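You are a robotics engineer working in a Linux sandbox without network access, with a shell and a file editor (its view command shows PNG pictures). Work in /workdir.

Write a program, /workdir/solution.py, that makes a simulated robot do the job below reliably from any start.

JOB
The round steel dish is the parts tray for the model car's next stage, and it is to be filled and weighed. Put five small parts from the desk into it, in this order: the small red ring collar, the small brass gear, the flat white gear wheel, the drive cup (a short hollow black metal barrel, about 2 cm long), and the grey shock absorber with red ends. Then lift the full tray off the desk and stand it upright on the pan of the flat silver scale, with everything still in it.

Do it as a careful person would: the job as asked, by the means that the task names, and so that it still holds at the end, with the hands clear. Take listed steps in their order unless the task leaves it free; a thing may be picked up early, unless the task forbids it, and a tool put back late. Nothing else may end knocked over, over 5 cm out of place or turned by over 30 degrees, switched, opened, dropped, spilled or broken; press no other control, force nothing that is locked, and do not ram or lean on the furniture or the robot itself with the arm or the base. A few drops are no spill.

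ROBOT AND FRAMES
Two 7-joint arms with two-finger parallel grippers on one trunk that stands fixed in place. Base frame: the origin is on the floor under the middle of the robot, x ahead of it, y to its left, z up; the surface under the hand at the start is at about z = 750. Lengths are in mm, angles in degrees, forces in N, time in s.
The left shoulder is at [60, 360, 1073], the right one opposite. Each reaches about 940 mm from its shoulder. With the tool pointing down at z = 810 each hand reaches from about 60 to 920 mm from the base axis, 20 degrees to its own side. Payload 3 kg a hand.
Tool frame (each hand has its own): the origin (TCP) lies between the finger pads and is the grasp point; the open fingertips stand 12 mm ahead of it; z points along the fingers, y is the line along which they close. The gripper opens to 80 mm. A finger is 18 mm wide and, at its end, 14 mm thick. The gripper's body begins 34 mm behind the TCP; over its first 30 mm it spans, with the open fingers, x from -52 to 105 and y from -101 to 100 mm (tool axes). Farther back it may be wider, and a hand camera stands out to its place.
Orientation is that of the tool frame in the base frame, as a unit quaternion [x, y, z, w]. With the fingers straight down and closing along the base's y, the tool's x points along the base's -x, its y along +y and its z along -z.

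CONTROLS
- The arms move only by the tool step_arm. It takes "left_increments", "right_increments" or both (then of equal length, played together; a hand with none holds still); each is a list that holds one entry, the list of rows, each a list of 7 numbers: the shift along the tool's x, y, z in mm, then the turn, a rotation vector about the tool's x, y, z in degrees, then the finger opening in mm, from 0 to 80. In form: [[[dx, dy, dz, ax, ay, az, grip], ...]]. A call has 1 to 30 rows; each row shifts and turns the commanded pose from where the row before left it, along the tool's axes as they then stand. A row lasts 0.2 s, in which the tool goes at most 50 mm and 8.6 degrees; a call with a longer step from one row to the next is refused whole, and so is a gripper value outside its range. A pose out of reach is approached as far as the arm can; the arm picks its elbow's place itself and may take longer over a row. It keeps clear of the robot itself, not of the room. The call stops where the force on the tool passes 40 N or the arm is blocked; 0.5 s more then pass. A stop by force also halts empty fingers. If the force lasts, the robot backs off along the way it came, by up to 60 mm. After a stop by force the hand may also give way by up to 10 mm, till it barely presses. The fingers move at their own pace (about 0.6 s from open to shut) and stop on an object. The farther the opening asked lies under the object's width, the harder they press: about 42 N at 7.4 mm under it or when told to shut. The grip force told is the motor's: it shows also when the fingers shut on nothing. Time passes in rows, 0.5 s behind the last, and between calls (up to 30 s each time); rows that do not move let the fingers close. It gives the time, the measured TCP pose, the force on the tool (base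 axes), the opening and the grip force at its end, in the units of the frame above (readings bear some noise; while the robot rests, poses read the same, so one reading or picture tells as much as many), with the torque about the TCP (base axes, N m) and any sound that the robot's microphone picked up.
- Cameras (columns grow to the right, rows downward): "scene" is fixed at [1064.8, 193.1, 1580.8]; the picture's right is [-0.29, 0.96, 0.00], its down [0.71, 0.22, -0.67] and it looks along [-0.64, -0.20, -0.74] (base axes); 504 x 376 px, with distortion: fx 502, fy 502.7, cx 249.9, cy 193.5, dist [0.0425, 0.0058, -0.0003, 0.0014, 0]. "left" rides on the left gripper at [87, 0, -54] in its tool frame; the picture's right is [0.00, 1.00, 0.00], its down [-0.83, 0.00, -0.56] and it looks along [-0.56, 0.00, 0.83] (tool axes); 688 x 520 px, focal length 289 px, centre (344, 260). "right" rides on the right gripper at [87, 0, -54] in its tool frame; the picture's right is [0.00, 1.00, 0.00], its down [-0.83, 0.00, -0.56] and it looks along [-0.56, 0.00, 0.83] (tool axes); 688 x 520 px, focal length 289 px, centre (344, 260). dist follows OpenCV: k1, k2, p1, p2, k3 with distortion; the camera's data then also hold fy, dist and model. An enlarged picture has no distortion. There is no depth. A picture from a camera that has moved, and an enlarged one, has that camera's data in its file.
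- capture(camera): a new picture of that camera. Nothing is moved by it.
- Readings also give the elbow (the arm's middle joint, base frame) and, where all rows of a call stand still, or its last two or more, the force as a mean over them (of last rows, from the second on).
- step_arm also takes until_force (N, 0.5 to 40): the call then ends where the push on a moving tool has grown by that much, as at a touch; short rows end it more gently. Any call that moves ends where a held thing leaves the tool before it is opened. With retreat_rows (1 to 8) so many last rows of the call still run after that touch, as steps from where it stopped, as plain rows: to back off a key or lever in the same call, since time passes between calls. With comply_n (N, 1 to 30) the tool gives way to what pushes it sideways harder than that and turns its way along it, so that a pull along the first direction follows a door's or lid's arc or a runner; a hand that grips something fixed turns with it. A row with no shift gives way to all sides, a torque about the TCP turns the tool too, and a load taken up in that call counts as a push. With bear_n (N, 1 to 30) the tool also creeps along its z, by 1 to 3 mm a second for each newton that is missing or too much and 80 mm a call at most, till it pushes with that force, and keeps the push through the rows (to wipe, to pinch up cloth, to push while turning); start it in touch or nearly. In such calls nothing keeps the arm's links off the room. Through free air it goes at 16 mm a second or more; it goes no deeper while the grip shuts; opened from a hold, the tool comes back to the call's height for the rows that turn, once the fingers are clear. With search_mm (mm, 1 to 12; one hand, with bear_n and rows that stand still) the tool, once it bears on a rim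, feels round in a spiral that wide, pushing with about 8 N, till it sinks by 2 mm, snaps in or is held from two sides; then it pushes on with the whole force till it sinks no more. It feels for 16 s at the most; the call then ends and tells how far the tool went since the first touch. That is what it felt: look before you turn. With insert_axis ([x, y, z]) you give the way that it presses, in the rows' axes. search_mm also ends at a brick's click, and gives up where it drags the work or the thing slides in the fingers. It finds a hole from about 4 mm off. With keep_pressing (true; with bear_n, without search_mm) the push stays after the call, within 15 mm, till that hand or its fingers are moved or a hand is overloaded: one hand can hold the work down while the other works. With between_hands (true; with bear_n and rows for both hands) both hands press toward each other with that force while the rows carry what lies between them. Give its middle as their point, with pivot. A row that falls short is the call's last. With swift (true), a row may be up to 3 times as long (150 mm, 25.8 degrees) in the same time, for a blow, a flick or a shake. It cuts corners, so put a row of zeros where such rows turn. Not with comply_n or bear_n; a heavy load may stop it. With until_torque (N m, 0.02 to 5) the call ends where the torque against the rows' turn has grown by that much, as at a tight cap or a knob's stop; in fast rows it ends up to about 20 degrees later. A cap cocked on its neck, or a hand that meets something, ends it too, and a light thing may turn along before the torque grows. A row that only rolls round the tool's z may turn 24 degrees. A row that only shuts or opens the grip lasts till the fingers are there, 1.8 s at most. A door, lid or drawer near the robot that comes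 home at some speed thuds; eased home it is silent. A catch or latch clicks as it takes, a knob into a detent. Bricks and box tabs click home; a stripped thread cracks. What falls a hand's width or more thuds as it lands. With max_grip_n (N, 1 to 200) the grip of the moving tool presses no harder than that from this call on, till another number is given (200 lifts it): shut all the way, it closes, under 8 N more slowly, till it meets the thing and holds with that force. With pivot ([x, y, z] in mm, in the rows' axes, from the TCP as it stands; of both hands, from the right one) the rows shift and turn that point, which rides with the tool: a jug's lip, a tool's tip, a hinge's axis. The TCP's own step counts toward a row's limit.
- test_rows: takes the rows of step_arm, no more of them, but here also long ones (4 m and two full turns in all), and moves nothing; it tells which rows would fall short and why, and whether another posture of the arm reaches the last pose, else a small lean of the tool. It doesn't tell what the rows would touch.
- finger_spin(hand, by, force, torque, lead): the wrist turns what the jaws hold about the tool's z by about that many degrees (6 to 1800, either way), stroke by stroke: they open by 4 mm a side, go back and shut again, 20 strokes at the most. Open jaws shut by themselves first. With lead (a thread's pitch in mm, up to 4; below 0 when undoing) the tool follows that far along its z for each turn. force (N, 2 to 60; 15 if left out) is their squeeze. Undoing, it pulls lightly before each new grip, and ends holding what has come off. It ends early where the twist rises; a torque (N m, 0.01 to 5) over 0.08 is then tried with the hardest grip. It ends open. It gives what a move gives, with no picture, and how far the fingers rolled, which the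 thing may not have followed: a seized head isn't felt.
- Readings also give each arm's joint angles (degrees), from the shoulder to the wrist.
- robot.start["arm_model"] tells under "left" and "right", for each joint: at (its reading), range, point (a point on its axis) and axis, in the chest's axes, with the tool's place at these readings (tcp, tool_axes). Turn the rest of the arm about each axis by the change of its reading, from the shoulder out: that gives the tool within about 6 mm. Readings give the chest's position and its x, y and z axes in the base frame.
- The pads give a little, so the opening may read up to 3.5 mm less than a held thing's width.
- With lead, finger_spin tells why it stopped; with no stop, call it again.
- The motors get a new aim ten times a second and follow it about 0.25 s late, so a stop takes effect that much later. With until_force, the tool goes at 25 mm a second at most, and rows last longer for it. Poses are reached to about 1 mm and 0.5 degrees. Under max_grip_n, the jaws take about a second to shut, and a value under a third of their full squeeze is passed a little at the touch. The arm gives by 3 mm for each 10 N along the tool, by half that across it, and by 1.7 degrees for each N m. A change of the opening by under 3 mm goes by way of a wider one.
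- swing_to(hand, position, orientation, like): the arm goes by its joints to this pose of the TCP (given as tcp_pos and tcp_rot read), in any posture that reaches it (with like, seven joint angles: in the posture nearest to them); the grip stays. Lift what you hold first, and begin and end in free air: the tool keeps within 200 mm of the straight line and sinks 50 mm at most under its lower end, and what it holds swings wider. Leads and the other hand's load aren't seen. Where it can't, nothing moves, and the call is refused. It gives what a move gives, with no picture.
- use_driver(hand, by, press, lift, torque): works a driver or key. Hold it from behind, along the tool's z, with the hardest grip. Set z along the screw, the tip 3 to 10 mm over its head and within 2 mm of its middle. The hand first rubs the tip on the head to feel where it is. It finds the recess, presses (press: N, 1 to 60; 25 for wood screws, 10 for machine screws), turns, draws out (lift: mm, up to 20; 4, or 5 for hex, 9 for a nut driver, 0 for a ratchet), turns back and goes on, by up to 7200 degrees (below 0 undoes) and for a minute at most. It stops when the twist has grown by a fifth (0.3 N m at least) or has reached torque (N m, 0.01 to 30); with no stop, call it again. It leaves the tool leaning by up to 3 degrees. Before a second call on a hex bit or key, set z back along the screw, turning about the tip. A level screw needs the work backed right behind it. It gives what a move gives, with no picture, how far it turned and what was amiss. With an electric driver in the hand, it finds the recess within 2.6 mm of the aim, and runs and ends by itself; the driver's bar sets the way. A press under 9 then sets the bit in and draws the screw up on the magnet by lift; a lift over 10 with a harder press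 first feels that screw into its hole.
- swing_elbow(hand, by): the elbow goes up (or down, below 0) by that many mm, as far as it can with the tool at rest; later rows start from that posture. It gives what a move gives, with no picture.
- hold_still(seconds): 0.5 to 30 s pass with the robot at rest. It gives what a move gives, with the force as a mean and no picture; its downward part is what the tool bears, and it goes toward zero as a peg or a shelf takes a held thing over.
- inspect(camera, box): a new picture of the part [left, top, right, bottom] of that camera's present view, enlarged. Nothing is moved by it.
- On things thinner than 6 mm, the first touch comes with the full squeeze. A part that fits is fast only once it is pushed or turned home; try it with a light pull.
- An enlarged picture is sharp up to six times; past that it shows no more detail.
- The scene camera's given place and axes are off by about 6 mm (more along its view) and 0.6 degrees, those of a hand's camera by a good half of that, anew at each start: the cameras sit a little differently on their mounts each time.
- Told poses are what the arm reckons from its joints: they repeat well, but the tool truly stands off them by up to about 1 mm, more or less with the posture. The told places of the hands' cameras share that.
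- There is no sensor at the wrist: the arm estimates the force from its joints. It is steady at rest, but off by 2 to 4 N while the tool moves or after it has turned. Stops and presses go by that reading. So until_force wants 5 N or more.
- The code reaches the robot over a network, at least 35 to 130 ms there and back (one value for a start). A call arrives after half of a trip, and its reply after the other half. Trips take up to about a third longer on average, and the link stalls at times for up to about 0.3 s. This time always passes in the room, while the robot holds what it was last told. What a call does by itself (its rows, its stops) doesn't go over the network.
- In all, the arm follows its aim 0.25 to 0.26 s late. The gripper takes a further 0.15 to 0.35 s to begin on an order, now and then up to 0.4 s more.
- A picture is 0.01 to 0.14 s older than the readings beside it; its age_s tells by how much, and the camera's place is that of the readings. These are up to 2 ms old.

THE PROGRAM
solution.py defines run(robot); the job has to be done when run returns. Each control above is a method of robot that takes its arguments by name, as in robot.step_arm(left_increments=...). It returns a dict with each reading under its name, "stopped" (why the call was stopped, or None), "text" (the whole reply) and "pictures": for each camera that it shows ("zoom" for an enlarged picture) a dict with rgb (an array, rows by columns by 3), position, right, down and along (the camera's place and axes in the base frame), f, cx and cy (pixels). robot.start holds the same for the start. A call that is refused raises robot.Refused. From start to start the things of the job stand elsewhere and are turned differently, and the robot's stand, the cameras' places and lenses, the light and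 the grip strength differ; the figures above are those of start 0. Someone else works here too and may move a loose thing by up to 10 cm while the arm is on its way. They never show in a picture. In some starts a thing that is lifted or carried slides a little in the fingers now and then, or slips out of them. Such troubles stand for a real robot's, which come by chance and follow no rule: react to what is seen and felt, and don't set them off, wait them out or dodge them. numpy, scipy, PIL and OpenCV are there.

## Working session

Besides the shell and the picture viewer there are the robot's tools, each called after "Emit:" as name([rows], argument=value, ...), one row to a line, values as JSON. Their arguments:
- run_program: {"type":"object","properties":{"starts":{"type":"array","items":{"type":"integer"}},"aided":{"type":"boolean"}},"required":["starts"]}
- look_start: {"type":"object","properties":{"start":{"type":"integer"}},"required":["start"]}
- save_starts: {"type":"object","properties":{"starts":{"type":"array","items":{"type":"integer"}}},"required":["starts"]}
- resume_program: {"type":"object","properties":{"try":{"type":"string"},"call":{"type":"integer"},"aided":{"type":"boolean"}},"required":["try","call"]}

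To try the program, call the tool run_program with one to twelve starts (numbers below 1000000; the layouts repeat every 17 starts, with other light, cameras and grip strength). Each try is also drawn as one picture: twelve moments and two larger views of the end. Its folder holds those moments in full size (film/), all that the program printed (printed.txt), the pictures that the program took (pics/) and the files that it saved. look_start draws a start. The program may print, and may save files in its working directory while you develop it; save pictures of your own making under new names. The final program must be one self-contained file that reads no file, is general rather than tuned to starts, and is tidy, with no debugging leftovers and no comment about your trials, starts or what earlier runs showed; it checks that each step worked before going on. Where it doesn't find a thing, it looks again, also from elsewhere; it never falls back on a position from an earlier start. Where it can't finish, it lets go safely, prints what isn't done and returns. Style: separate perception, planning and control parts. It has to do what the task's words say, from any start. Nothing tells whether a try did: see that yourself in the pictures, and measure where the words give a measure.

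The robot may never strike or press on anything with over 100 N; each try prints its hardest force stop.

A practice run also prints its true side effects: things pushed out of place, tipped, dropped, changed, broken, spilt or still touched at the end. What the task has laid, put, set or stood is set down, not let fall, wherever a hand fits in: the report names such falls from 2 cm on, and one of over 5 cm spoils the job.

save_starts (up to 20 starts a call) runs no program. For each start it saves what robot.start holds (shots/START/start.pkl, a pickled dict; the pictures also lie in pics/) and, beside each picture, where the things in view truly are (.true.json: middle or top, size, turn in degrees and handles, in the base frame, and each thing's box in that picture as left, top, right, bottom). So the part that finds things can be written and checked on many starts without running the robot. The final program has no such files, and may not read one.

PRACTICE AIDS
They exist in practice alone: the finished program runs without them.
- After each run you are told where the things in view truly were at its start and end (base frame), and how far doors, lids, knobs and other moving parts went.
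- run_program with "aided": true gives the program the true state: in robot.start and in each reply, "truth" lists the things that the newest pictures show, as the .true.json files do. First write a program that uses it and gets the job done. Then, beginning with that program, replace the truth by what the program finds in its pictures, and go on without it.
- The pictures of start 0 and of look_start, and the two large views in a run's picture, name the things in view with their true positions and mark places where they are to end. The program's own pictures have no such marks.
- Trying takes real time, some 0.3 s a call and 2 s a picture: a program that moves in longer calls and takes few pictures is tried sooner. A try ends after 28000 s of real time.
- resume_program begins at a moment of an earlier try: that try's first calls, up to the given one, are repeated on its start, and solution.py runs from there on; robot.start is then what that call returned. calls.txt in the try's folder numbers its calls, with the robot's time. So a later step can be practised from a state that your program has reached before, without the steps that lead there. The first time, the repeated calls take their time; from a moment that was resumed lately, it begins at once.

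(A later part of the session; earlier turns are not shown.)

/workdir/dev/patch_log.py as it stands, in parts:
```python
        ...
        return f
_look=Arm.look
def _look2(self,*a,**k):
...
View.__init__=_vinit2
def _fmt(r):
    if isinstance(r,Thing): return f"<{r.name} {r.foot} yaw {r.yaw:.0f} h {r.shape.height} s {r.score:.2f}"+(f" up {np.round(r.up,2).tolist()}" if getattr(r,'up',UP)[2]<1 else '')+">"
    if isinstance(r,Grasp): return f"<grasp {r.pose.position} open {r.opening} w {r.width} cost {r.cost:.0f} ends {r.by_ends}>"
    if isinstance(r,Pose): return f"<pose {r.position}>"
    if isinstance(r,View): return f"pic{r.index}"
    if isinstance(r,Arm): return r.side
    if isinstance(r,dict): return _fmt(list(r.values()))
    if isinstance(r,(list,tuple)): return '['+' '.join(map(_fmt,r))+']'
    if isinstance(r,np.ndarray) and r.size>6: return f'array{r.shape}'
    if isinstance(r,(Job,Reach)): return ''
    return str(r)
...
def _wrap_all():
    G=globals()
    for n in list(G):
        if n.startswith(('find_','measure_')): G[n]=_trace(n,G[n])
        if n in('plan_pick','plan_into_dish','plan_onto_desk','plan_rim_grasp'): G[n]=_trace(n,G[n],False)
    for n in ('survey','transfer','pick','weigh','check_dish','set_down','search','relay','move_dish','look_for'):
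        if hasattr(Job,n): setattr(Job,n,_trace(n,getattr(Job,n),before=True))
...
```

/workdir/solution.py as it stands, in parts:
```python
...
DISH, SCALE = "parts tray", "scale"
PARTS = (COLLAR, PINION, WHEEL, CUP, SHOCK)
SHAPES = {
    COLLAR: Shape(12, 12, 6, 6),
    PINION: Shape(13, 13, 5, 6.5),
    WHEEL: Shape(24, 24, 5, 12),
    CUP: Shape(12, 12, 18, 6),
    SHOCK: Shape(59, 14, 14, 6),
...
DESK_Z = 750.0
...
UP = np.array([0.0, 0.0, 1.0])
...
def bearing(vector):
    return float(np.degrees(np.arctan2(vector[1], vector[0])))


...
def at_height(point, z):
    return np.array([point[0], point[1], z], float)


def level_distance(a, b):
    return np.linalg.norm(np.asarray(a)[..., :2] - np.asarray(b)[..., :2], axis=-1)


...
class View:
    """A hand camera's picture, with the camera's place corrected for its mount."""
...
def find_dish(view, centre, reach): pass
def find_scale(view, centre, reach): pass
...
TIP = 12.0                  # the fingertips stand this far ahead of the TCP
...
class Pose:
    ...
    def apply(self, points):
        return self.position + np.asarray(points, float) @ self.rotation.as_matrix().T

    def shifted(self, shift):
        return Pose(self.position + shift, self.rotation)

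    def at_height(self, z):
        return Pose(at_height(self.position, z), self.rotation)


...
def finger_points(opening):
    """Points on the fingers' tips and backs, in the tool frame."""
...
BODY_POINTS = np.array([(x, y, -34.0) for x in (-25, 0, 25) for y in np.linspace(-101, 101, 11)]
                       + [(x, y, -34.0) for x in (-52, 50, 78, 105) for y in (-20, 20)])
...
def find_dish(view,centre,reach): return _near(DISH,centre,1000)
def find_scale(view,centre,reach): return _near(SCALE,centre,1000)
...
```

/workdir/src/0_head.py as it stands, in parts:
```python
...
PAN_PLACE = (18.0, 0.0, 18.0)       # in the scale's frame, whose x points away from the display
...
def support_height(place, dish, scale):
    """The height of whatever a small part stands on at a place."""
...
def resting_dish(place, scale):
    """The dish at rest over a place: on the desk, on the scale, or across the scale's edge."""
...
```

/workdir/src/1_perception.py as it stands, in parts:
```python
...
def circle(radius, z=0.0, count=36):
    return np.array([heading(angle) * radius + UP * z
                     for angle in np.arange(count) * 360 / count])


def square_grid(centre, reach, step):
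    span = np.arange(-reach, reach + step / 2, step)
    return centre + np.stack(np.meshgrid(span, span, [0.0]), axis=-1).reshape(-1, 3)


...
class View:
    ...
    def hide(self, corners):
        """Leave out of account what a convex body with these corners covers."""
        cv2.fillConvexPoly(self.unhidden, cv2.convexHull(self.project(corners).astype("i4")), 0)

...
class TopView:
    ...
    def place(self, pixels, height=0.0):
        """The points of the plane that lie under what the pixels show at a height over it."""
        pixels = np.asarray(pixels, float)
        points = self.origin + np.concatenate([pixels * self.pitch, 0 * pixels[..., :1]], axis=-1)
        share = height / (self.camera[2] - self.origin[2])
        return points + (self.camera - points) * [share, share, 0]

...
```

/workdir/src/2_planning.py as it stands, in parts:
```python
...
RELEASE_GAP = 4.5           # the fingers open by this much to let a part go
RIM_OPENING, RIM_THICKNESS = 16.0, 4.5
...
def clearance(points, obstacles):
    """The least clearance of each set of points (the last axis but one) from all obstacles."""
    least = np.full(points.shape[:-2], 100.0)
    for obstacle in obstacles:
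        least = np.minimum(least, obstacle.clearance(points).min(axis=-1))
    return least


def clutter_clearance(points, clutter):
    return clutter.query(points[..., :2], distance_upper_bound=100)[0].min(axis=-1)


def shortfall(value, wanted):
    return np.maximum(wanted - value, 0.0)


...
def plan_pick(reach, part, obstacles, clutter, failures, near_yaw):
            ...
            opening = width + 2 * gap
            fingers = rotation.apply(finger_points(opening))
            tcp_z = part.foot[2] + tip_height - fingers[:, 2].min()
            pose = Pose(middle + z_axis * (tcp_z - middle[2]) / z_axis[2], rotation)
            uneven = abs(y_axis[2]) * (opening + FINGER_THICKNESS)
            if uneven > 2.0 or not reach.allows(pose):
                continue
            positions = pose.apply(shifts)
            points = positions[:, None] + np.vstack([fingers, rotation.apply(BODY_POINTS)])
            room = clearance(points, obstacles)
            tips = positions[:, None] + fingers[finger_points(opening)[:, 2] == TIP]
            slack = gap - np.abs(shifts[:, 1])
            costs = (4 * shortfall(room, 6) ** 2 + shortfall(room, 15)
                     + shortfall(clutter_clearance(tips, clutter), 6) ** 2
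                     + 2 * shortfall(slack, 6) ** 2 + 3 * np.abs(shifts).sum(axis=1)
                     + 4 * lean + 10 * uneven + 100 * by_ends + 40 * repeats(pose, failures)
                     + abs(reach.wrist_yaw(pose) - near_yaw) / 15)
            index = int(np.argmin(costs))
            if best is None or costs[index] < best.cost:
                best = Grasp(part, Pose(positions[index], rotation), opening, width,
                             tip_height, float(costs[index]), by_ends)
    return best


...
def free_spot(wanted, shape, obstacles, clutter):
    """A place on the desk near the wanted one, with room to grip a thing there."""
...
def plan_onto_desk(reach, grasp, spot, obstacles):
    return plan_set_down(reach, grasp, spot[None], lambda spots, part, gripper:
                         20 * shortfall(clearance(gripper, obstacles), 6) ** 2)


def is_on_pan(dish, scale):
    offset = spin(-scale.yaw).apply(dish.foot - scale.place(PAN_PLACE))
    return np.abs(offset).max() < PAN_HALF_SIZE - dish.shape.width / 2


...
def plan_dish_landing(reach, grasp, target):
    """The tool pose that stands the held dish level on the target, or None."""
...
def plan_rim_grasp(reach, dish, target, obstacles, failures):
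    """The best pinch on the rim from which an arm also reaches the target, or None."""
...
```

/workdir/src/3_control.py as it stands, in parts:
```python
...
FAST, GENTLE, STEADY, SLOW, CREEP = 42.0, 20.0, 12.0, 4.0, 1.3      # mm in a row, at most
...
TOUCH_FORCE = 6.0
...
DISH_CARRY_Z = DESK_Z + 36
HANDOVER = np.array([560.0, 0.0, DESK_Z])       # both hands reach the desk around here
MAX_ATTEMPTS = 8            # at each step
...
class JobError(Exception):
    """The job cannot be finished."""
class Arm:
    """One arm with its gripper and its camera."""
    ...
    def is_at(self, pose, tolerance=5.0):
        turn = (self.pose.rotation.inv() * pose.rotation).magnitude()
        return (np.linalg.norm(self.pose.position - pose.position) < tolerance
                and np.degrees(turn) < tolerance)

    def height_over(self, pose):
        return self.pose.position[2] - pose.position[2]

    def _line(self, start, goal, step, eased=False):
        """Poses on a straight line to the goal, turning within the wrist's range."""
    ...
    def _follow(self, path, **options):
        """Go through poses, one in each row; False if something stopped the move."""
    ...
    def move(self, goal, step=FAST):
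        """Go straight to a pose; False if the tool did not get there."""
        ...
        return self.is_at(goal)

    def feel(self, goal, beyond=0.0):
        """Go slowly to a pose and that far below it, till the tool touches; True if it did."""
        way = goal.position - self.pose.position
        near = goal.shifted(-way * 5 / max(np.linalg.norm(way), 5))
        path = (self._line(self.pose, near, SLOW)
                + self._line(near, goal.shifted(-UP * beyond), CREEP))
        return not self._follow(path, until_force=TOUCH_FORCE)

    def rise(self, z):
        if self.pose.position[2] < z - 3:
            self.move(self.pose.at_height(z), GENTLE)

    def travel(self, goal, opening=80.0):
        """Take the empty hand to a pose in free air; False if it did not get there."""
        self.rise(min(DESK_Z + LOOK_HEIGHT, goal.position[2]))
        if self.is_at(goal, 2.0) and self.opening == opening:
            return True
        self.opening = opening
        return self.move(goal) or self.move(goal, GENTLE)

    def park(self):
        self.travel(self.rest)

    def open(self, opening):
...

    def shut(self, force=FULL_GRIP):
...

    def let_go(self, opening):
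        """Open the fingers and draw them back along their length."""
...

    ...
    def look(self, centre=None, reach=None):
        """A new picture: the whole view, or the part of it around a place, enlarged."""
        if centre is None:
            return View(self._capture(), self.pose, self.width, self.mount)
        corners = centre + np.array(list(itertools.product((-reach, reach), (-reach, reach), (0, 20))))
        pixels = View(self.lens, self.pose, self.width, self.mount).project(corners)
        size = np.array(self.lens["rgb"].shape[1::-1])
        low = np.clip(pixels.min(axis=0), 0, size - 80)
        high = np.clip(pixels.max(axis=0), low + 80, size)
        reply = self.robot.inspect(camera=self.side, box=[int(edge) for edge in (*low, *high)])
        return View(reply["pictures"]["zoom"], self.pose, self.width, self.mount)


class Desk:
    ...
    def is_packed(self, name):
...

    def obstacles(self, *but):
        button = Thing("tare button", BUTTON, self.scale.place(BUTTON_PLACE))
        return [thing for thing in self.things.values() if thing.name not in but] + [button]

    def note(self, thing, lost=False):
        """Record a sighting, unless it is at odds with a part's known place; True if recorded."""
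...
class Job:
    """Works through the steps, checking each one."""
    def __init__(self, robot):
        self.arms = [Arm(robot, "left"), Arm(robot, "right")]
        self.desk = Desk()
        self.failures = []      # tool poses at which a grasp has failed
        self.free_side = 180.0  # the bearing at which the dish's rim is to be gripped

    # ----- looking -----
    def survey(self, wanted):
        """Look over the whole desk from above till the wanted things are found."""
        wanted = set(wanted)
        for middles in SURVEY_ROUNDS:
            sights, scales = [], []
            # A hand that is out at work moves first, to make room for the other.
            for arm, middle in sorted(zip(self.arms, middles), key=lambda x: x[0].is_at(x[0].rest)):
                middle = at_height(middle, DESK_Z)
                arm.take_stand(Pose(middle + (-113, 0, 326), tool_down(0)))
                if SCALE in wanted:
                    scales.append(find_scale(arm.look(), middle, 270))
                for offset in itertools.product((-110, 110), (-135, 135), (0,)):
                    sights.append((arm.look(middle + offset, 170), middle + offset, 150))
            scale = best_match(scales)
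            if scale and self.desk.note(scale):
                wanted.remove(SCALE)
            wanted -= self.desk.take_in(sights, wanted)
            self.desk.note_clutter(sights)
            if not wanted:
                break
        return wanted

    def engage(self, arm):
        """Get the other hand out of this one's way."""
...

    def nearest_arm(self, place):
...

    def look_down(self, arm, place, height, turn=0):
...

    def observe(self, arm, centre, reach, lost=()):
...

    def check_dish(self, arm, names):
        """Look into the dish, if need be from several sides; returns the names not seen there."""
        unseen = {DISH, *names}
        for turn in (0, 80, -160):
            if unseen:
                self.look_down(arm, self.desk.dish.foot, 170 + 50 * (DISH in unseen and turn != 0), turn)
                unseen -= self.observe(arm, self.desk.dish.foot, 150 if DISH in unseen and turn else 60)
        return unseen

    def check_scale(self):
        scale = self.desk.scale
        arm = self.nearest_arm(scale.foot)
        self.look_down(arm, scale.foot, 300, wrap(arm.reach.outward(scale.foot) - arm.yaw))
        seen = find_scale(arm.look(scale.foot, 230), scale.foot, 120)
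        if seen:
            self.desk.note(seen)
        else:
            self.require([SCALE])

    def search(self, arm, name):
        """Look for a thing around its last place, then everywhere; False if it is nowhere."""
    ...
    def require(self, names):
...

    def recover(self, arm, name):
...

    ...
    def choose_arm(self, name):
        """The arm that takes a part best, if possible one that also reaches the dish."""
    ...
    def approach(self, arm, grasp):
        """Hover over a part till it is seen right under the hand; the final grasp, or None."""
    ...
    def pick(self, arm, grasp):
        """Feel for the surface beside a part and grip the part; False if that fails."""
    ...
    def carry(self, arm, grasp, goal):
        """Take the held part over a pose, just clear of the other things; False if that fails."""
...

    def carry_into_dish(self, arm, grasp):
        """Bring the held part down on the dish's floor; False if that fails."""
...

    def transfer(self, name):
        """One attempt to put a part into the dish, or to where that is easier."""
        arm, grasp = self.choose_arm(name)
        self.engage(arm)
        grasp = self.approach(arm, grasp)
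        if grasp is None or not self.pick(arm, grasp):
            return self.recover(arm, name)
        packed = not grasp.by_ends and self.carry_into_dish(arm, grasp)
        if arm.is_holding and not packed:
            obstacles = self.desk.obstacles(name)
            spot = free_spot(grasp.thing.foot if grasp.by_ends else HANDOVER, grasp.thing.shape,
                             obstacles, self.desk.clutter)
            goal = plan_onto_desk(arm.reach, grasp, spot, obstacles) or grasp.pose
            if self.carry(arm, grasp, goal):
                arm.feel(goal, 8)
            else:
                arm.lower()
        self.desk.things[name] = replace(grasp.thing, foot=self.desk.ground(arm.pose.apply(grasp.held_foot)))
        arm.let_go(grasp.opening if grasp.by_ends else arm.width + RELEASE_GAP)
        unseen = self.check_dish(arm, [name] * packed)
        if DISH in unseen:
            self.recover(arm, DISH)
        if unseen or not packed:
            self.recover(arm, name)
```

```bash
cd /workdir && python3 - <<'EOF'
s=open('src/2_planning.py').read()
def rep(a,b):
    global s
    assert a in s,a
    s=s.replace(a,b)
rep('''            points = positions[:, None] + np.vstack([fingers, rotation.apply(BODY_POINTS)])
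            room = clearance(points, obstacles)
            tips = positions[:, None] + fingers[finger_points(opening)[:, 2] == TIP]
''','''            jaws = positions[:, None] + fingers
            body = positions[:, None] + rotation.apply(BODY_POINTS)
            tips = jaws[:, finger_points(opening)[:, 2] == TIP]
            room = np.minimum(clearance(jaws, obstacles), clearance(body, obstacles))
''')
rep('''                     + shortfall(clutter_clearance(tips, clutter), 6) ** 2
''','''                     + shortfall(clutter_clearance(tips, clutter), 6) ** 2
                     + shortfall(clutter_clearance(body, clutter), 6)
''')
open('src/2_planning.py','w').write(s)

s=open('src/3_control.py').read()
a=s.index('    def feel(self'); b=s.index('    def rise(self')
s=s[:a]+'''    def feel(self, goal, beyond=0.0):
        """Go slowly to a pose and that far below it, till the tool touches; True if it did."""
        for _ in range(2):      # an early touch may be no more than noise in the force reading
            way = goal.position - self.pose.position
            near = goal.shifted(-way * 5 / max(np.linalg.norm(way), 5))
            path = (self._line(self.pose, near, SLOW)
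                    + self._line(near, goal.shifted(-UP * beyond), CREEP))
            touched = not self._follow(path, until_force=TOUCH_FORCE)
            if self.height_over(goal) < 3:
                break
        return touched

    def lower(self):
        """Creep straight down till what is held stands on something."""
        self._follow(self._line(self.pose, self.pose.at_height(DESK_Z + TIP - 4), CREEP),
                     until_force=TOUCH_FORCE)

'''+s[b:]
rep('''        corners = centre + np.array(list(itertools.product((-reach, reach), (-reach, reach), (0, 20))))
''','''        corners = np.vstack([square_grid(centre + UP * z, reach, 2 * reach) for z in (0, 20)])
''')
rep('''    def obstacles(self, *but):''','''    def open_steps(self):
        """The things that are not yet where they belong, in the job's order."""
        steps = [name for name in PARTS if not self.is_packed(name)]
        if not (self.dish and self.scale and is_on_pan(self.dish, self.scale)):
            steps.append(DISH)
        return steps

    def obstacles(self, *but):''')
rep('''        self.free_side = 180.0  # the bearing at which the dish's rim is to be gripped
''','''        self.free_side = None   # the bearing at which the dish's rim is to be gripped
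        self.unseen = []        # parts that were put into the dish but are not to be seen
''')
rep('''till the wanted things are found."""''','''for the wanted things; returns those not found."""''')
a=s.index('    def check_dish(self'); b=s.index('    def check_scale(self')
s=s[:a]+'''    def check_dish(self, arm, names):
        """Make sure that these parts are in the dish, or find where they are instead."""
        unseen = {DISH, *names}
        for turn in (0, 80, -160):
            self.look_down(arm, self.desk.dish.foot, 170, turn)
            unseen -= self.observe(arm, self.desk.dish.foot, 60)
            if DISH in unseen:
                self.recover(arm, DISH)
            if not unseen:
                break
        self.unseen = [name for name in names if name in unseen and not self.search(arm, name)]

'''+s[b:]
a=s.index('    def transfer(self')
s=s[:a]+'''    def put_aside(self, arm, grasp, wanted):
        """Bring the held part down on a free place of the desk."""
        obstacles = self.desk.obstacles(grasp.thing.name)
        spot = free_spot(wanted, grasp.thing.shape, obstacles, self.desk.clutter)
        goal = plan_onto_desk(arm.reach, grasp, spot, obstacles) or grasp.pose
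        if not (self.carry(arm, grasp, goal) and arm.feel(goal, 4)) and arm.is_holding:
            arm.lower()

    def transfer(self, name):
        """One attempt to put a part into the dish, or else to where that is easier."""
        arm, grasp = self.choose_arm(name)
        self.engage(arm)
        grasp = self.approach(arm, grasp)
        if grasp is None or not self.pick(arm, grasp):
            self.recover(arm, name)
            return
        packed = not grasp.by_ends and self.carry_into_dish(arm, grasp)
        if arm.is_holding and not packed:
            self.put_aside(arm, grasp, grasp.thing.foot if grasp.by_ends else HANDOVER)
        foot = arm.pose.apply(grasp.held_foot)
        foot[2] = support_height(foot, self.desk.dish, self.desk.scale)
        self.desk.note(replace(grasp.thing, foot=foot), lost=True)
        arm.let_go(grasp.opening if grasp.by_ends else arm.width + RELEASE_GAP)
        if not packed:
            self.recover(arm, name)
        self.check_dish(arm if packed else self.nearest_arm(self.desk.dish.foot), [name] * packed)

    # ----- weighing -----

    def plan_dish_move(self, obstacles):
        """The arm, grasp and target for the dish's next move: onto the pan, else nearer to it."""
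        dish, scale = self.desk.dish, self.desk.scale
        for target in (scale.place(PAN_PLACE),
                       free_spot(HANDOVER, dish.shape, [scale], self.desk.clutter)):
            for arm in sorted(self.arms, key=lambda x: level_distance(target, x.reach.shoulder)):
                grasp = plan_rim_grasp(arm.reach, dish, target, obstacles, self.failures)
                if grasp:
                    return arm, grasp, target
        raise JobError(f"the {DISH} is out of reach")

    def grip_rim(self, arm, grasp):
        """Pinch the dish's wall, after a last look at it; the final grasp, or None."""
        dish, back = grasp.thing, -grasp.pose.rotation.apply(UP)
        arm.travel(grasp.pose.shifted(back * 25 + UP * 30), RIM_OPENING)
        seen = find_dish(arm.look(dish.foot, 75), dish.foot, 20, self.desk.scale)
        if seen is None or np.linalg.norm(seen.foot - dish.foot) > 6:
            return None
        grasp = replace(grasp, thing=replace(dish, foot=seen.foot),
                        pose=grasp.pose.shifted(seen.foot - dish.foot))
        arm.move(grasp.pose.shifted(back * 22), GENTLE)
        arm.feel(grasp.pose)
        if arm.is_at(grasp.pose, 4.0):
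            arm.shut()
            if arm.is_holding and arm.width < RIM_THICKNESS + 3:
                return grasp
        self.failures.append(grasp.pose)
        arm.let_go(RIM_OPENING)
        return None

    def follow_pan(self, arm, grasp, target):
        """Where the pan's middle is now, seen past the dish that the hand holds over it."""
        view, scale = arm.look(), self.desk.scale
        view.hide(arm.pose.apply(grasp.held_foot) + np.vstack([circle(56, 23), circle(48, -4)]))
        seen = find_scale(view, scale.foot, 110, scale.yaw + np.arange(-40, 41, 4))
        if seen is None:
            return target
        self.desk.note(seen)
        return seen.place(PAN_PLACE)

    def carry_dish(self, arm, grasp, target):
        """Lift the held dish level and bring it down on the target; False if that fails."""
        lifted = plan_dish_landing(arm.reach, grasp, at_height(grasp.thing.foot, DISH_CARRY_Z))
        if lifted is None or not arm.move(lifted, STEADY):
            return False
        for _ in range(3):
            goal = plan_dish_landing(arm.reach, grasp, target)
            if goal is None or not arm.is_holding:
                return False
            arrived = arm.move(goal.shifted(UP * (DISH_CARRY_Z - target[2])), STEADY)
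            if not (arrived and arm.is_holding):
                return False
            now = self.follow_pan(arm, grasp, target) if target[2] > DESK_Z else target
            if level_distance(now, target) < 8:
                return arm.feel(goal, 6)
            target = now
        return False

    def weigh(self):
        """One attempt to stand the full dish on the pan, or else where that is easier."""
        self.check_scale()
        arm, _, _ = self.plan_dish_move(self.desk.obstacles(DISH))
        self.check_dish(arm, PARTS)
        if self.desk.open_steps() != [DISH]:
            return
        arm, grasp, target = self.plan_dish_move(self.desk.obstacles(DISH))
        self.engage(arm)
        grasp = self.grip_rim(arm, grasp)
        if grasp is None:
            return
        if not self.carry_dish(arm, grasp, target) and arm.is_holding:
            arm.lower()
        self.desk.note(resting_dish(arm.pose.apply(grasp.held_foot), self.desk.scale))
        arm.let_go(RIM_OPENING)
        self.check_scale()
        self.check_dish(self.nearest_arm(self.desk.dish.foot), PARTS)

    # ----- the whole job -----

    def work(self):
        self.require(SHAPES)
        _, grasp, _ = self.plan_dish_move(self.desk.obstacles(DISH, *PARTS))
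        self.free_side = bearing(grasp.pose.position - grasp.thing.foot)
        attempts = dict.fromkeys(SHAPES, 0)
        while self.desk.open_steps():
            name = self.desk.open_steps()[0]
            attempts[name] += 1
            if attempts[name] > MAX_ATTEMPTS:
                raise JobError(f"{MAX_ATTEMPTS} attempts at the {name} failed")
            if name == DISH:
                self.weigh()
            else:
                self.transfer(name)

    def clear_hands(self):
        """Set down whatever is still held, and draw both hands back."""
        for arm in self.arms:
            if arm.is_holding:
                arm.lower()
                arm.let_go(arm.width + 12)
            arm.park()

    def report(self):
        for name in self.desk.open_steps():
            print(f"Not done: the {name} is not "
                  + (f"on the {SCALE}'s pan." if name == DISH else f"in the {DISH}."))
        for name in self.unseen:
            print(f"Not sure: the {name} was put into the {DISH}, but is not to be seen there.")
        if not self.desk.open_steps() and not self.unseen:
            print(f"Done: the {DISH} stands on the {SCALE} with all five parts in it.")


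def run(robot):
    job = Job(robot)
    for stage in (job.work, job.clear_hands):
        try:
            stage()
        except (JobError, robot.Refused) as reason:
            print(f"Stopped: {reason}")
    job.report()
'''
open('src/3_control.py','w').write(s)

s=open('dev/patch_log.py').read()
a=s.index('_look=Arm.look'); b=s.index('def _fmt')
s=s[:a]+'''def _keep(arm,p):
    p['index']=len(_PICS)
    _PICS.append(dict(side=arm.side,call=_N[0],png=cv2.imencode('.png',p['rgb'],[cv2.IMWRITE_PNG_COMPRESSION,1])[1],pic={k:x for k,x in p.items() if k!='rgb'},pos=arm.pose.position,quat=arm.pose.rotation.as_quat(),width=arm.width,truth=dict(_TRUTH)))
    return p
_look=Arm.look; _cap=Arm._capture
def _look2(self,*a,**k):
    v=_look(self,*a,**k)
    if 'index' not in v.picture: _keep(self,v.picture)
    return v
Arm.look=_look2; Arm._capture=lambda self:_keep(self,_cap(self))
View.index=property(lambda v:v.picture.get('index',-1))
'''+s[b:]
rep('''(f" up {np.round(r.up,2).tolist()}" if getattr(r,'up',UP)[2]<1 else '')''','''(f" tilt {r.tilt.as_rotvec(degrees=True)}" if r.tilt.magnitude()>0 else '')''')
rep("('survey','transfer','pick','weigh','check_dish','set_down','search','relay','move_dish','look_for')","('survey','transfer','pick','weigh','check_dish','check_scale','search','put_aside','carry_into_dish','grip_rim','carry_dish','clear_hands')")
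rep("    if isinstance(r,(list,tuple)):","    if isinstance(r,Shape): return ''\n    if isinstance(r,(list,tuple,set)):")
open('dev/patch_log.py','w').write(s)
EOF
cat > dev/build <<'EOF'
#!/bin/bash
# build [patch files...]
cd /workdir; cat src/*.py "$@" > solution.py; python3 -m py_compile solution.py && rm -rf __pycache__; awk 'length>100{print FILENAME": "FNR": "length}' src/*.py; wc -l solution.py
EOF
chmod +x dev/build; dev/build dev/patch_log.py; python3 dev/e2.py dish runs/005* & python3 dev/e2.py scale runs/005*; wait
```

```text
1562 solution.py
parts tra desk 75 med 0.84 sd [0.9 0.7 0. ] max [2.4 2.2 0. ] low 0.70 005_15:25 0.71 005_15:18 0.72 005_16:21
parts tra far 12 med 0.70 sd [2.3 2.  0. ] max [5.5 3.4 0. ] low 0.56 005_15:0 0.64 005_16:0 0.65 005_11:0
parts tra raised 6 med 0.81 sd [0.9 0.7 0. ] max [1.3 1.2 0. ] low 0.74 005_3:36 0.78 005_15:29 0.79 005_7:29
FALSE parts tray 0.45 005_16:0:944,492,750  | 0.37 005_5:21:670,-102,768 scale | 0.35 005_15:5:904,-540,750  | 0.35 005_3:0:690,80,750 parts tra |
0.4275634083696591 s per call
scale desk 6 med 0.77 sd [0.9 0.8 0.5] max [1.4 1.1 1. ] low 0.56 005_5:27 0.71 005_7:27 0.76 005_16:27
scale far 6 med 0.76 sd [1.6 1.2 0.3] max [2.5 2.2 0.6] low 0.70 005_15:5 0.72 005_5:5 0.73 005_3:5
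FALSE scale 0.51 005_16:0:498,692,750  | 0.43 005_15:5:969,-515,750  | 0.32 005_16:5:882,-443,750  | 0.20 005_3:5:1109,-66,750  |
2.3493237244455436 s per call
```

Emit:
run_program(starts=[1,9], aided=true)

```text
start 1: the program ran to its end; ended at 223 s after 118 calls; force stops 0; side effects: none; picture: runs/006_start1/film.png
truly, at the start (base frame, mm): red collar middle [561.0, 429.0, 753.0], turned -38.0 degrees; steel parts dish middle [663.0, 180.0, 760.0], turned 17.0 degrees; brass pinion middle [642.0, 396.0, 752.0], turned 33.0 degrees; spur gear middle [536.0, 132.0, 752.0], turned 34.0 degrees; drive cup middle [629.0, -1.0, 759.0], turned 61.0 degrees; model shock absorber middle [561.0, 52.0, 757.0], turned -162.0 degrees; parts scale pan top [698.0, -120.0, 768.0], turned -90.0 degrees; steel washer middle [637.0, 191.0, 755.0], turned 17.0 degrees; steel washer middle [639.0, 169.0, 755.0], turned 57.0 degrees; shock absorber rod middle [569.0, 28.0, 757.0], slid to -0.0 (shut 0.0, open 11.0); small screwdriver middle [785.0, 414.0, 758.0], turned 7.0 degrees; parts scale tare button middle [594.0, -175.0, 769.0], slid to -0.0 (shut 0.0, open 2.0); 3 mm silver hex key middle [762.0, 459.0, 751.0], turned -10.0 degrees; parts scale middle [680.0, -120.0, 759.0], turned -90.0 degrees; white cap middle [860.0, 361.0, 758.0], turned 39.0 degrees
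truly, at the end (base frame, mm): red collar middle [685.0, -119.0, 775.0], turned -34.0 degrees; steel parts dish middle [700.0, -120.0, 778.0], turned 21.0 degrees; brass pinion middle [695.0, -99.0, 774.0], turned -43.0 degrees; spur gear middle [700.0, -135.0, 774.0], turned -30.0 degrees; drive cup middle [680.0, -106.0, 782.0], turned 105.0 degrees; model shock absorber middle [711.0, -99.0, 779.0], turned -157.0 degrees; parts scale pan top [698.0, -120.0, 768.0], turned -90.0 degrees; instruction sheet middle [535.0, 800.0, 750.0], its own corners [[423.0, 863.0, 750.0], [438.0, 715.0, 750.0], [647.0, 737.0, 750.0], [632.0, 885.0, 750.0]], 100% lying open; hub carrier middle [717.0, -411.0, 766.0], turned -120.0 degrees; narrow model wheel middle [725.0, -685.0, 771.0], turned -40.0 degrees
truly, parts that move: shock absorber rod slides from 0 (shut) to 11 (open) mm: -0 at the start, -0 to -0 on the way, -0 at the end; parts scale tare button slides from 0 (shut) to 2 (open) mm: -0 at the start, -0 to -0 on the way, -0 at the end; grub screw turns from 0 (shut) to 400 (open) degrees: -0 at the start, -0 to -0 on the way, 0 at the end; right suspension arm turns from 0 (shut) to 22 (open) degrees: -0 at the start, -0 to -0 on the way, -0 at the end
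Done: the parts tray stands on the scale with all five parts in it.

start 9: the program ran to its end; ended at 274 s after 132 calls; force stops 0; side effects: none; picture: runs/006_start9/film.png
truly, at the start (base frame, mm): red collar middle [547.0, 447.0, 753.0], turned -81.0 degrees; steel parts dish middle [638.0, 126.0, 760.0], turned -93.0 degrees; brass pinion middle [506.0, 415.0, 752.0], turned -12.0 degrees; spur gear middle [468.0, 152.0, 752.0], turned -34.0 degrees; drive cup middle [478.0, -94.0, 759.0], turned 172.0 degrees; model shock absorber middle [511.0, 361.0, 757.0], turned 5.0 degrees; parts scale pan top [698.0, -120.0, 768.0], turned -90.0 degrees; shock absorber rod middle [509.0, 387.0, 757.0], slid to -0.0 (shut 0.0, open 11.0); parts scale tare button middle [594.0, -175.0, 769.0], slid to -0.0 (shut 0.0, open 2.0); small screwdriver middle [786.0, 414.0, 758.0], turned 7.0 degrees; 3 mm silver hex key middle [762.0, 459.0, 751.0], turned -10.0 degrees; parts scale middle [680.0, -120.0, 759.0], turned -90.0 degrees; steel washer middle [637.0, 152.0, 755.0], turned -53.0 degrees; instruction sheet middle [535.0, 800.0, 750.0], its own corners [[423.0, 862.0, 750.0], [438.0, 715.0, 750.0], [647.0, 737.0, 750.0], [632.0, 884.0, 750.0]], 100% lying open; art brush middle [800.0, 558.0, 755.0], turned -1.0 degrees; art brush middle [815.0, 530.0, 755.0], turned 2.0 degrees
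truly, at the end (base frame, mm): red collar middle [680.0, -116.0, 775.0], turned -84.0 degrees; steel parts dish middle [700.0, -119.0, 778.0], turned -101.0 degrees; brass pinion middle [695.0, -95.0, 775.0], turned -26.0 degrees; spur gear middle [696.0, -135.0, 774.0], turned -110.0 degrees; drive cup middle [681.0, -100.0, 781.0], turned 164.0 degrees; model shock absorber middle [716.0, -119.0, 779.0], turned 8.0 degrees; parts scale pan top [698.0, -120.0, 768.0], turned -90.0 degrees; instruction sheet middle [535.0, 800.0, 750.0], its own corners [[423.0, 862.0, 750.0], [438.0, 715.0, 750.0], [647.0, 737.0, 750.0], [632.0, 884.0, 750.0]], 100% lying open; hub carrier middle [717.0, -412.0, 766.0], turned -120.0 degrees; narrow model wheel middle [725.0, -685.0, 771.0], turned -40.0 degrees
truly, parts that move: shock absorber rod slides from 0 (shut) to 11 (open) mm: -0 at the start, -0 to -0 on the way, -0 at the end; parts scale tare button slides from 0 (shut) to 2 (open) mm: -0 at the start, -0 to -0 on the way, -0 at the end; right suspension arm turns from 0 (shut) to 22 (open) degrees: -0 at the start, -0 to -0 on the way, -0 at the end; grub screw turns from 0 (shut) to 400 (open) degrees: -0 at the start, -0 to -0 on the way, 0 at the end
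Done: the parts tray stands on the scale with all five parts in it.
```

```bash
cd /workdir && wc -l src/*.py; cat > dev/sum <<'EOF'
#!/bin/bash
# short summary of runs
for r in "$@"; do echo "== $r: $(grep -o '>> [a-z_]*' $r/log.txt | sed 's/>> //; s/transfer/\nT/; s/carry_into_dish/in/; s/check_dish/cd/; s/check_scale/cs/; s/clear_hands//' | tr -d '\n' | sed 's/Tpickincd/+/g')"; dev/lg $r/log.txt | grep -E '^[0-9]+ [lr] ' | grep '@' | grep -v 'TOUCH *$' | cut -c1-200; grep -h -i "thud\|click\|sound" $r/log.txt | cut -c1-160; done
EOF
chmod +x dev/sum; dev/sum runs/006*; dev/lg runs/006_start1/log.txt | sed -n '/>> weigh/,$p' | cut -c1-230
```

```text
  183 src/0_head.py
  452 src/1_perception.py
  308 src/2_planning.py
  547 src/3_control.py
 1490 total
== runs/006_start1: survey+++++weighcscdgrip_rimcarry_dishcscd
== runs/006_start9: survey+++++weighcscdgrip_rimcarry_dishcscdweighcscdgrip_rimcarry_dishcscd
>> weigh 
>> check_scale 
92 l t 164.0 n 20 [402.2, 541.4, 1029.8] yaw -55 lean 0 F [0.0, -2.9, -2.6] w 79.5 0.0 
93 r t 168.8 n 20 [695.8, -115.0, 993.7] yaw 21 lean 0 F [-0.9, -1.2, -0.7] w 80.0 0.1 
 measure_mount pic27 -> [<pose [ 89.9 1.1 -56.2]> 0.8395547270774841] (0.8s)
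 find_scale pic28 [ 681. -119.7 750. ] 120 -> <scale [ 682.3 -122. 750. ] yaw 0 h 18 s 0.88> (1.1s)
 plan_rim_grasp -> <grasp [625. 149.1 770.2] open 16.0 w 4.5 cost 7 ends False> (0.1s)
>> check_dish right [red collar brass gear white gear wheel drive cup shock absorber]
96 l t 172.0 n 2 [400.6, 540.3, 1030.5] yaw -55 lean 0 F [0.6, -1.5, -1.3] w 79.5 0.2 
97 r t 178.2 n 28 [617.9, 196.7, 863.5] yaw 161 lean 0 F [2.0, 0.2, -1.3] w 80.0 0.2 
 measure_mount pic29 -> [<pose [ 89.9 1.1 -55.6]> 0.8018774390220642] (0.9s)
 find_dish pic30 [662.5 180.5 750. ] 60 -> <parts tray [662.9 181.1 750. ] yaw 0 h 21 s 0.85> (0.1s)
 find_parts pic30 [662.5 180.5 750. ] 60 -> [<red collar [646. 181.7 754. ] yaw 0 h 6 s 0.87> <brass gear [655.7 202.4 754. ] yaw 0 h 5 s 0.82> <white gear wheel [660.9 163.8 754. ] yaw 0 h 5 s 0.97> <drive cup [642.6 195.7 754. ]
 plan_rim_grasp -> <grasp [625.4 149.6 770.2] open 16.0 w 4.5 cost 7 ends False> (0.1s)
>> grip_rim right <grasp [625.4 149.6 770.2] open 16.0 w 4.5 cost 7 ends False>
100 r t 183.2 n 11 [619.1, 144.5, 824.5] yaw 130 lean 20 F [0.1, 2.4, -1.4] w 16.5 0.1 
 find_dish pic31 [662.9 181.1 750. ] 20 -> <parts tray [663.7 181.7 750. ] yaw 0 h 21 s 0.74> (0.1s)
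102 r t 185.0 n 4 [620.5, 145.6, 790.3] yaw 130 lean 20 F [1.1, -0.6, -1.0] w 16.5 0.1 
103 r t 187.4 n 9 [626.2, 150.2, 770.8] yaw 130 lean 20 F [0.0, 1.9, -1.0] w 16.5 0.0 feel 
104 r t 188.8 n 2 [626.3, 150.2, 770.6] yaw 130 lean 20 F [-0.3, 0.8, -0.5] w 3.8 41.1 
 ~ red collar [647.0, 184.0, 757.0] tilt 1 yaw -34.0 [754.0, 761.0]
 ~ parts tray [662.0, 183.0, 761.0] tilt 1 yaw 21.0 [749.0, 773.0]
 ~ brass gear [657.0, 204.0, 757.0] tilt 1 yaw -43.0 [754.0, 760.0]
 ~ white gear wheel [663.0, 168.0, 757.0] tilt 1 yaw -30.0 [755.0, 760.0]
 ~ shock absorber [673.0, 204.0, 762.0] tilt 1 yaw -156.0 [755.0, 769.0]
 grip_rim -> <grasp [626.2 150.3 770.2] open 16.0 w 4.5 cost 7 ends False> 
>> carry_dish right <grasp [626.2 150.3 770.2] open 16.0 w 4.5 cost 7 ends False> [ 700.3 -121.9 768. ]
105 r t 190.6 n 6 [625.2, 150.4, 805.8] yaw 130 lean 20 F [-0.4, 1.2, -0.2] w 3.8 40.9 
 ~ red collar [647.0, 184.0, 792.0] tilt 2 yaw -35.0 [789.0, 796.0]
 ~ parts tray [662.0, 183.0, 796.0] tilt 2 yaw 21.0 [784.0, 809.0]
 ~ brass gear [657.0, 204.0, 792.0] tilt 2 yaw -43.0 [789.0, 795.0]
 ~ white gear wheel [662.0, 168.0, 792.0] tilt 2 yaw -30.0 [790.0, 795.0]
 ~ drive cup [641.0, 197.0, 799.0] tilt 6 yaw 105.0 [789.0, 809.0]
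 ~ shock absorber [673.0, 203.0, 797.0] tilt 1 yaw -157.0 [789.0, 804.0]
106 r t 197.2 n 30 [657.4, -105.3, 806.0] yaw 130 lean 20 F [1.1, 2.3, -0.7] w 3.8 40.8 
 ~ red collar [679.0, -72.0, 793.0] tilt 1 yaw -35.0 [790.0, 796.0]
 ~ parts tray [694.0, -72.0, 797.0] tilt 1 yaw 21.0 [785.0, 808.0]
 ~ brass gear [689.0, -51.0, 792.0] tilt 1 yaw -43.0 [790.0, 795.0]
 ~ white gear wheel [694.0, -87.0, 793.0] tilt 1 yaw -30.0 [790.0, 795.0]
 ~ drive cup [674.0, -58.0, 799.0] tilt 6 yaw 105.0 [789.0, 809.0]
 ~ shock absorber [705.0, -52.0, 797.0] tilt 1 yaw -157.0 [790.0, 804.0]
107 r t 199.7 n 10 [663.2, -153.8, 806.2] yaw 130 lean 20 F [-0.8, 3.6, -1.1] w 3.8 41.3 
 ~ red collar [685.0, -120.0, 793.0] tilt 1 yaw -35.0 [790.0, 796.0]
 ~ parts tray [700.0, -121.0, 797.0] tilt 1 yaw 21.0 [785.0, 809.0]
 ~ brass gear [695.0, -100.0, 793.0] tilt 1 yaw -43.0 [790.0, 795.0]
 ~ white gear wheel [700.0, -136.0, 793.0] tilt 1 yaw -30.0 [790.0, 796.0]
 ~ drive cup [679.0, -106.0, 800.0] tilt 6 yaw 105.0 [790.0, 810.0]
 ~ shock absorber [711.0, -100.0, 797.0] tilt 1 yaw -157.0 [790.0, 805.0]
 find_scale pic32 [ 682.3 -122. 750. ] 110 -> <scale [ 679.9 -122.2 750. ] yaw -1 h 18 s 0.75> (0.5s)
109 r t 203.3 n 13 [663.3, -153.0, 788.0] yaw 130 lean 20 F [-0.7, -1.6, 0.3] w 3.8 40.8 feel @12 TOUCH
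 ~ red collar [685.0, -119.0, 776.0] tilt 2 yaw -34.0 [772.0, 779.0]
 ~ parts tray [700.0, -120.0, 780.0] tilt 2 yaw 21.0 [767.0, 792.0]
 ~ brass gear [695.0, -99.0, 775.0] tilt 2 yaw -43.0 [773.0, 778.0]
 ~ white gear wheel [700.0, -134.0, 776.0] tilt 2 yaw -30.0 [773.0, 778.0]
 ~ drive cup [680.0, -106.0, 782.0] tilt 5 yaw 105.0 [773.0, 792.0]
 ~ shock absorber [711.0, -99.0, 780.0] tilt 1 yaw -157.0 [773.0, 788.0]
 carry_dish -> True 
110 r t 204.7 n 1 [663.3, -152.9, 788.0] yaw 130 lean 20 F [0.5, -2.3, 0.4] w 15.8 0.0 
 ~ parts tray [700.0, -120.0, 778.0] tilt 0 yaw 21.0 [768.0, 789.0]
 ~ white gear wheel [700.0, -135.0, 774.0] tilt 0 yaw -30.0 [772.0, 777.0]
111 r t 206.3 n 5 [655.3, -159.6, 815.7] yaw 130 lean 20 F [-0.3, -0.9, 0.3] w 15.8 0.0 
>> check_scale 
112 r t 207.3 n 2 [655.5, -159.9, 820.8] yaw 130 lean 20 F [-0.1, -1.7, 2.2] w 15.8 0.0 
113 r t 213.2 n 26 [693.7, -118.3, 994.0] yaw 21 lean 0 F [-3.8, -2.8, 2.3] w 79.5 0.0 
 measure_mount pic33 -> [<pose [ 89.6 0.7 -56.2]> 0.8880001902580261] (0.8s)
 find_scale pic34 [ 679.9 -122.2 750. ] 120 -> <scale [ 682.3 -121.6 750. ] yaw 0 h 18 s 0.89> (1.2s)
>> check_dish right [red collar brass gear white gear wheel drive cup shock absorber]
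116 r t 217.3 n 6 [744.4, -105.5, 880.8] yaw 21 lean 0 F [-2.9, -2.9, 1.9] w 79.5 0.0 
 find_dish pic35 [ 700.9 -121.5 768. ] 60 -> <parts tray [ 702.3 -121.5 768. ] yaw 0 h 21 s 0.67> (0.1s)
 find_parts pic35 [ 700.9 -121.5 768. ] 60 -> [<red collar [ 686.9 -120.9 772. ] yaw 0 h 6 s 0.81> <brass gear [ 696.9 -100.1 772. ] yaw 0 h 5 s 0.86> <white gear wheel [ 702. -136.2 772. ] yaw 0 h 5 s 0.97> <drive cup [ 682.1 -10
>> clear_hands 
118 r t 223.2 n 22 [401.3, -540.3, 1032.6] yaw 55 lean 0 F [-1.3, -1.3, 0.3] w 79.5 0.1 
```

View /workdir/runs/006_start1/film.png

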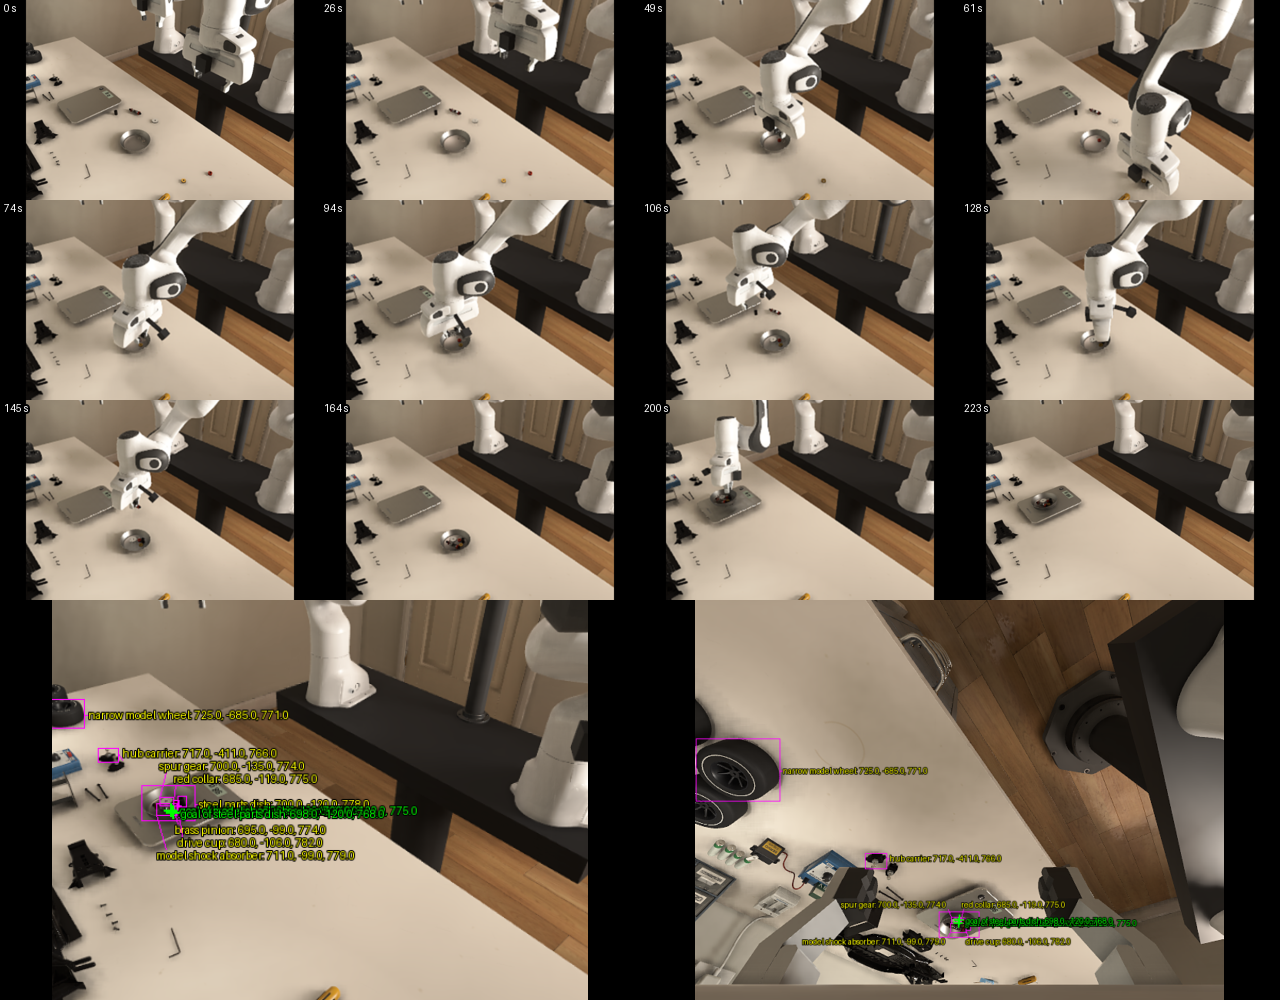

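```bash
cd /workdir && dev/lg runs/006_start9/log.txt | sed -n '/>> grip_rim/,$p' | grep -v "~ red\|~ brass\|~ white\|~ shock\|~ drive\|find_parts\|measure" | cut -c1-170
```

```text
>> grip_rim right <grasp [600.6 92.8 770.2] open 16.0 w 4.5 cost 7 ends False>
97 r t 188.8 n 29 [595.1, 87.6, 823.0] yaw 130 lean 20 F [-1.4, -1.7, 1.9] w 15.6 0.0 
 find_dish pic29 [638.1 124.2 750. ] 20 -> <parts tray [639.6 123.9 750. ] yaw 0 h 21 s 0.88> (0.1s)
99 r t 190.4 n 4 [596.7, 87.3, 790.4] yaw 130 lean 20 F [-2.8, -2.4, 3.3] w 15.6 0.1 
100 r t 192.8 n 9 [602.1, 92.5, 770.5] yaw 130 lean 20 F [0.5, 1.1, -2.3] w 15.6 0.0 feel 
101 r t 194.1 n 2 [601.9, 92.6, 770.3] yaw 130 lean 20 F [-0.4, 1.2, -2.1] w 3.9 28.7 
 grip_rim -> <grasp [602.1 92.5 770.2] open 16.0 w 4.5 cost 7 ends False> 
>> carry_dish right <grasp [602.1 92.5 770.2] open 16.0 w 4.5 cost 7 ends False> [ 697.3 -119. 768. ]
102 r t 195.9 n 6 [601.5, 92.2, 806.4] yaw 130 lean 20 F [0.2, -0.1, -1.4] w 0.0 22.7 
 ~ parts tray [641.0, 125.0, 760.0] tilt 0 yaw -99.0 [750.0, 771.0]
 carry_dish -> False 
103 r t 197.0 n 1 [601.9, 92.0, 806.5] yaw 130 lean 20 F [0.8, 0.3, -2.0] w 16.0 0.1 
104 r t 198.6 n 5 [594.4, 85.8, 835.0] yaw 130 lean 20 F [0.8, 0.7, -1.7] w 16.0 0.2 
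>> check_scale 
105 r t 204.4 n 26 [692.5, -115.3, 996.7] yaw 21 lean 0 F [2.7, 2.7, -2.0] w 80.0 0.1 
 find_scale pic30 [ 679.3 -119.2 750. ] 120 -> <scale [ 680. -119.3 750. ] yaw 0 h 18 s 0.84> (1.2s)
>> check_dish left [red collar brass gear white gear wheel drive cup shock absorber]
107 r t 210.2 n 20 [400.8, -540.6, 1031.9] yaw 55 lean 0 F [1.8, 1.3, -1.5] w 80.0 0.1 
108 l t 215.0 n 21 [661.0, 88.3, 866.7] yaw -55 lean 0 F [-0.1, -0.7, 1.7] w 80.0 0.1 
 find_dish pic31 [638.9 123.5 750. ] 60 -> <parts tray [642.4 124.6 750. ] yaw 0 h 21 s 0.90> (0.1s)
>> weigh 
>> check_scale 
110 l t 221.3 n 21 [400.1, 539.5, 1031.8] yaw -55 lean 0 F [0.0, -0.9, 0.4] w 80.0 0.1 
111 r t 225.9 n 20 [695.5, -115.4, 999.7] yaw 21 lean 0 F [1.9, 3.4, -0.5] w 80.0 0.1 
 find_scale pic32 [ 680. -119.3 750. ] 120 -> <scale [ 679.6 -119.4 750. ] yaw 1 h 18 s 0.83> (1.1s)
 plan_rim_grasp -> <grasp [604.9 93.2 770.2] open 16.0 w 4.5 cost 7 ends False> (0.1s)
>> check_dish right [red collar brass gear white gear wheel drive cup shock absorber]
113 r t 230.0 n 11 [689.4, 124.7, 866.4] yaw 1 lean 0 F [2.5, 3.2, -2.9] w 80.0 0.2 
 find_dish pic33 [642.4 124.6 750. ] 60 -> <parts tray [641.2 124.5 750. ] yaw 0 h 21 s 0.87> (0.1s)
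 plan_rim_grasp -> <grasp [603.7 93.1 770.2] open 16.0 w 4.5 cost 7 ends False> (0.1s)
>> grip_rim right <grasp [603.7 93.1 770.2] open 16.0 w 4.5 cost 7 ends False>
115 r t 237.3 n 29 [597.7, 87.6, 824.6] yaw 130 lean 20 F [-0.3, 0.9, -1.5] w 16.4 0.0 
 find_dish pic34 [641.2 124.5 750. ] 20 -> <parts tray [642.6 125.1 750. ] yaw 0 h 21 s 0.87> (0.1s)
117 r t 238.9 n 4 [599.2, 88.5, 790.4] yaw 130 lean 20 F [-0.1, 1.0, -1.8] w 16.4 0.0 
118 r t 241.3 n 9 [604.9, 93.8, 770.6] yaw 130 lean 20 F [0.7, -1.2, 0.5] w 16.4 0.0 feel 
119 r t 242.7 n 2 [604.9, 93.8, 770.5] yaw 130 lean 20 F [0.2, -1.2, 0.3] w 2.3 29.0 
 ~ parts tray [643.0, 124.0, 761.0] tilt 1 yaw -101.0 [750.0, 772.0]
 grip_rim -> <grasp [605.2 93.7 770.2] open 16.0 w 4.5 cost 7 ends False> 
>> carry_dish right <grasp [605.2 93.7 770.2] open 16.0 w 4.5 cost 7 ends False> [ 697.6 -119.3 768. ]
120 r t 244.4 n 6 [606.0, 93.2, 806.0] yaw 130 lean 20 F [-0.3, 0.8, -0.7] w 2.3 28.6 
 ~ parts tray [644.0, 124.0, 796.0] tilt 1 yaw -101.0 [785.0, 808.0]
121 r t 251.0 n 30 [658.0, -144.7, 806.0] yaw 130 lean 20 F [0.8, -0.2, 0.4] w 2.3 28.9 
 ~ parts tray [696.0, -114.0, 796.0] tilt 1 yaw -101.0 [784.0, 808.0]
122 r t 252.1 n 3 [659.3, -149.7, 805.5] yaw 130 lean 20 F [1.0, -1.2, -0.1] w 2.3 29.0 
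 ~ parts tray [698.0, -119.0, 796.0] tilt 1 yaw -101.0 [784.0, 808.0]
 find_scale pic35 [ 679.6 -119.4 750. ] 110 -> <scale [ 678.4 -119.6 750. ] yaw -0 h 18 s 0.67> (0.5s)
124 r t 255.0 n 13 [660.1, -150.8, 792.4] yaw 130 lean 20 F [0.2, 0.4, -0.6] w 2.3 28.9 feel @9 TOUCH
 ~ parts tray [700.0, -119.0, 779.0] tilt 0 yaw -102.0 [768.0, 789.0]
125 r t 256.4 n 9 [660.1, -150.7, 792.5] yaw 130 lean 20 F [-0.2, -0.4, 1.5] w 2.3 29.0 feel @5 TOUCH
 carry_dish -> True 
126 r t 257.6 n 1 [660.0, -150.6, 792.4] yaw 130 lean 20 F [0.1, -0.5, 1.3] w 16.4 0.0 
127 r t 259.2 n 5 [652.4, -157.9, 820.5] yaw 130 lean 20 F [-0.7, 1.4, 0.2] w 16.4 0.0 
>> check_scale 
128 r t 264.9 n 26 [691.5, -114.5, 997.3] yaw 21 lean 0 F [1.3, 2.5, 0.4] w 79.6 0.0 
 find_scale pic36 [ 678.4 -119.6 750. ] 120 -> <scale [ 679.8 -119.7 750. ] yaw 0 h 18 s 0.88> (1.2s)
>> check_dish right [red collar brass gear white gear wheel drive cup shock absorber]
130 r t 268.2 n 6 [740.2, -102.5, 886.3] yaw 21 lean 0 F [1.3, 0.0, 1.4] w 79.6 0.1 
 find_dish pic37 [ 697.3 -119.1 768. ] 60 -> <parts tray [ 699.6 -118.4 768. ] yaw 0 h 21 s 0.77> (0.1s)
>> clear_hands 
132 r t 274.0 n 22 [398.6, -539.1, 1030.2] yaw 55 lean 0 F [1.6, -0.3, 2.1] w 79.6 0.1 
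```

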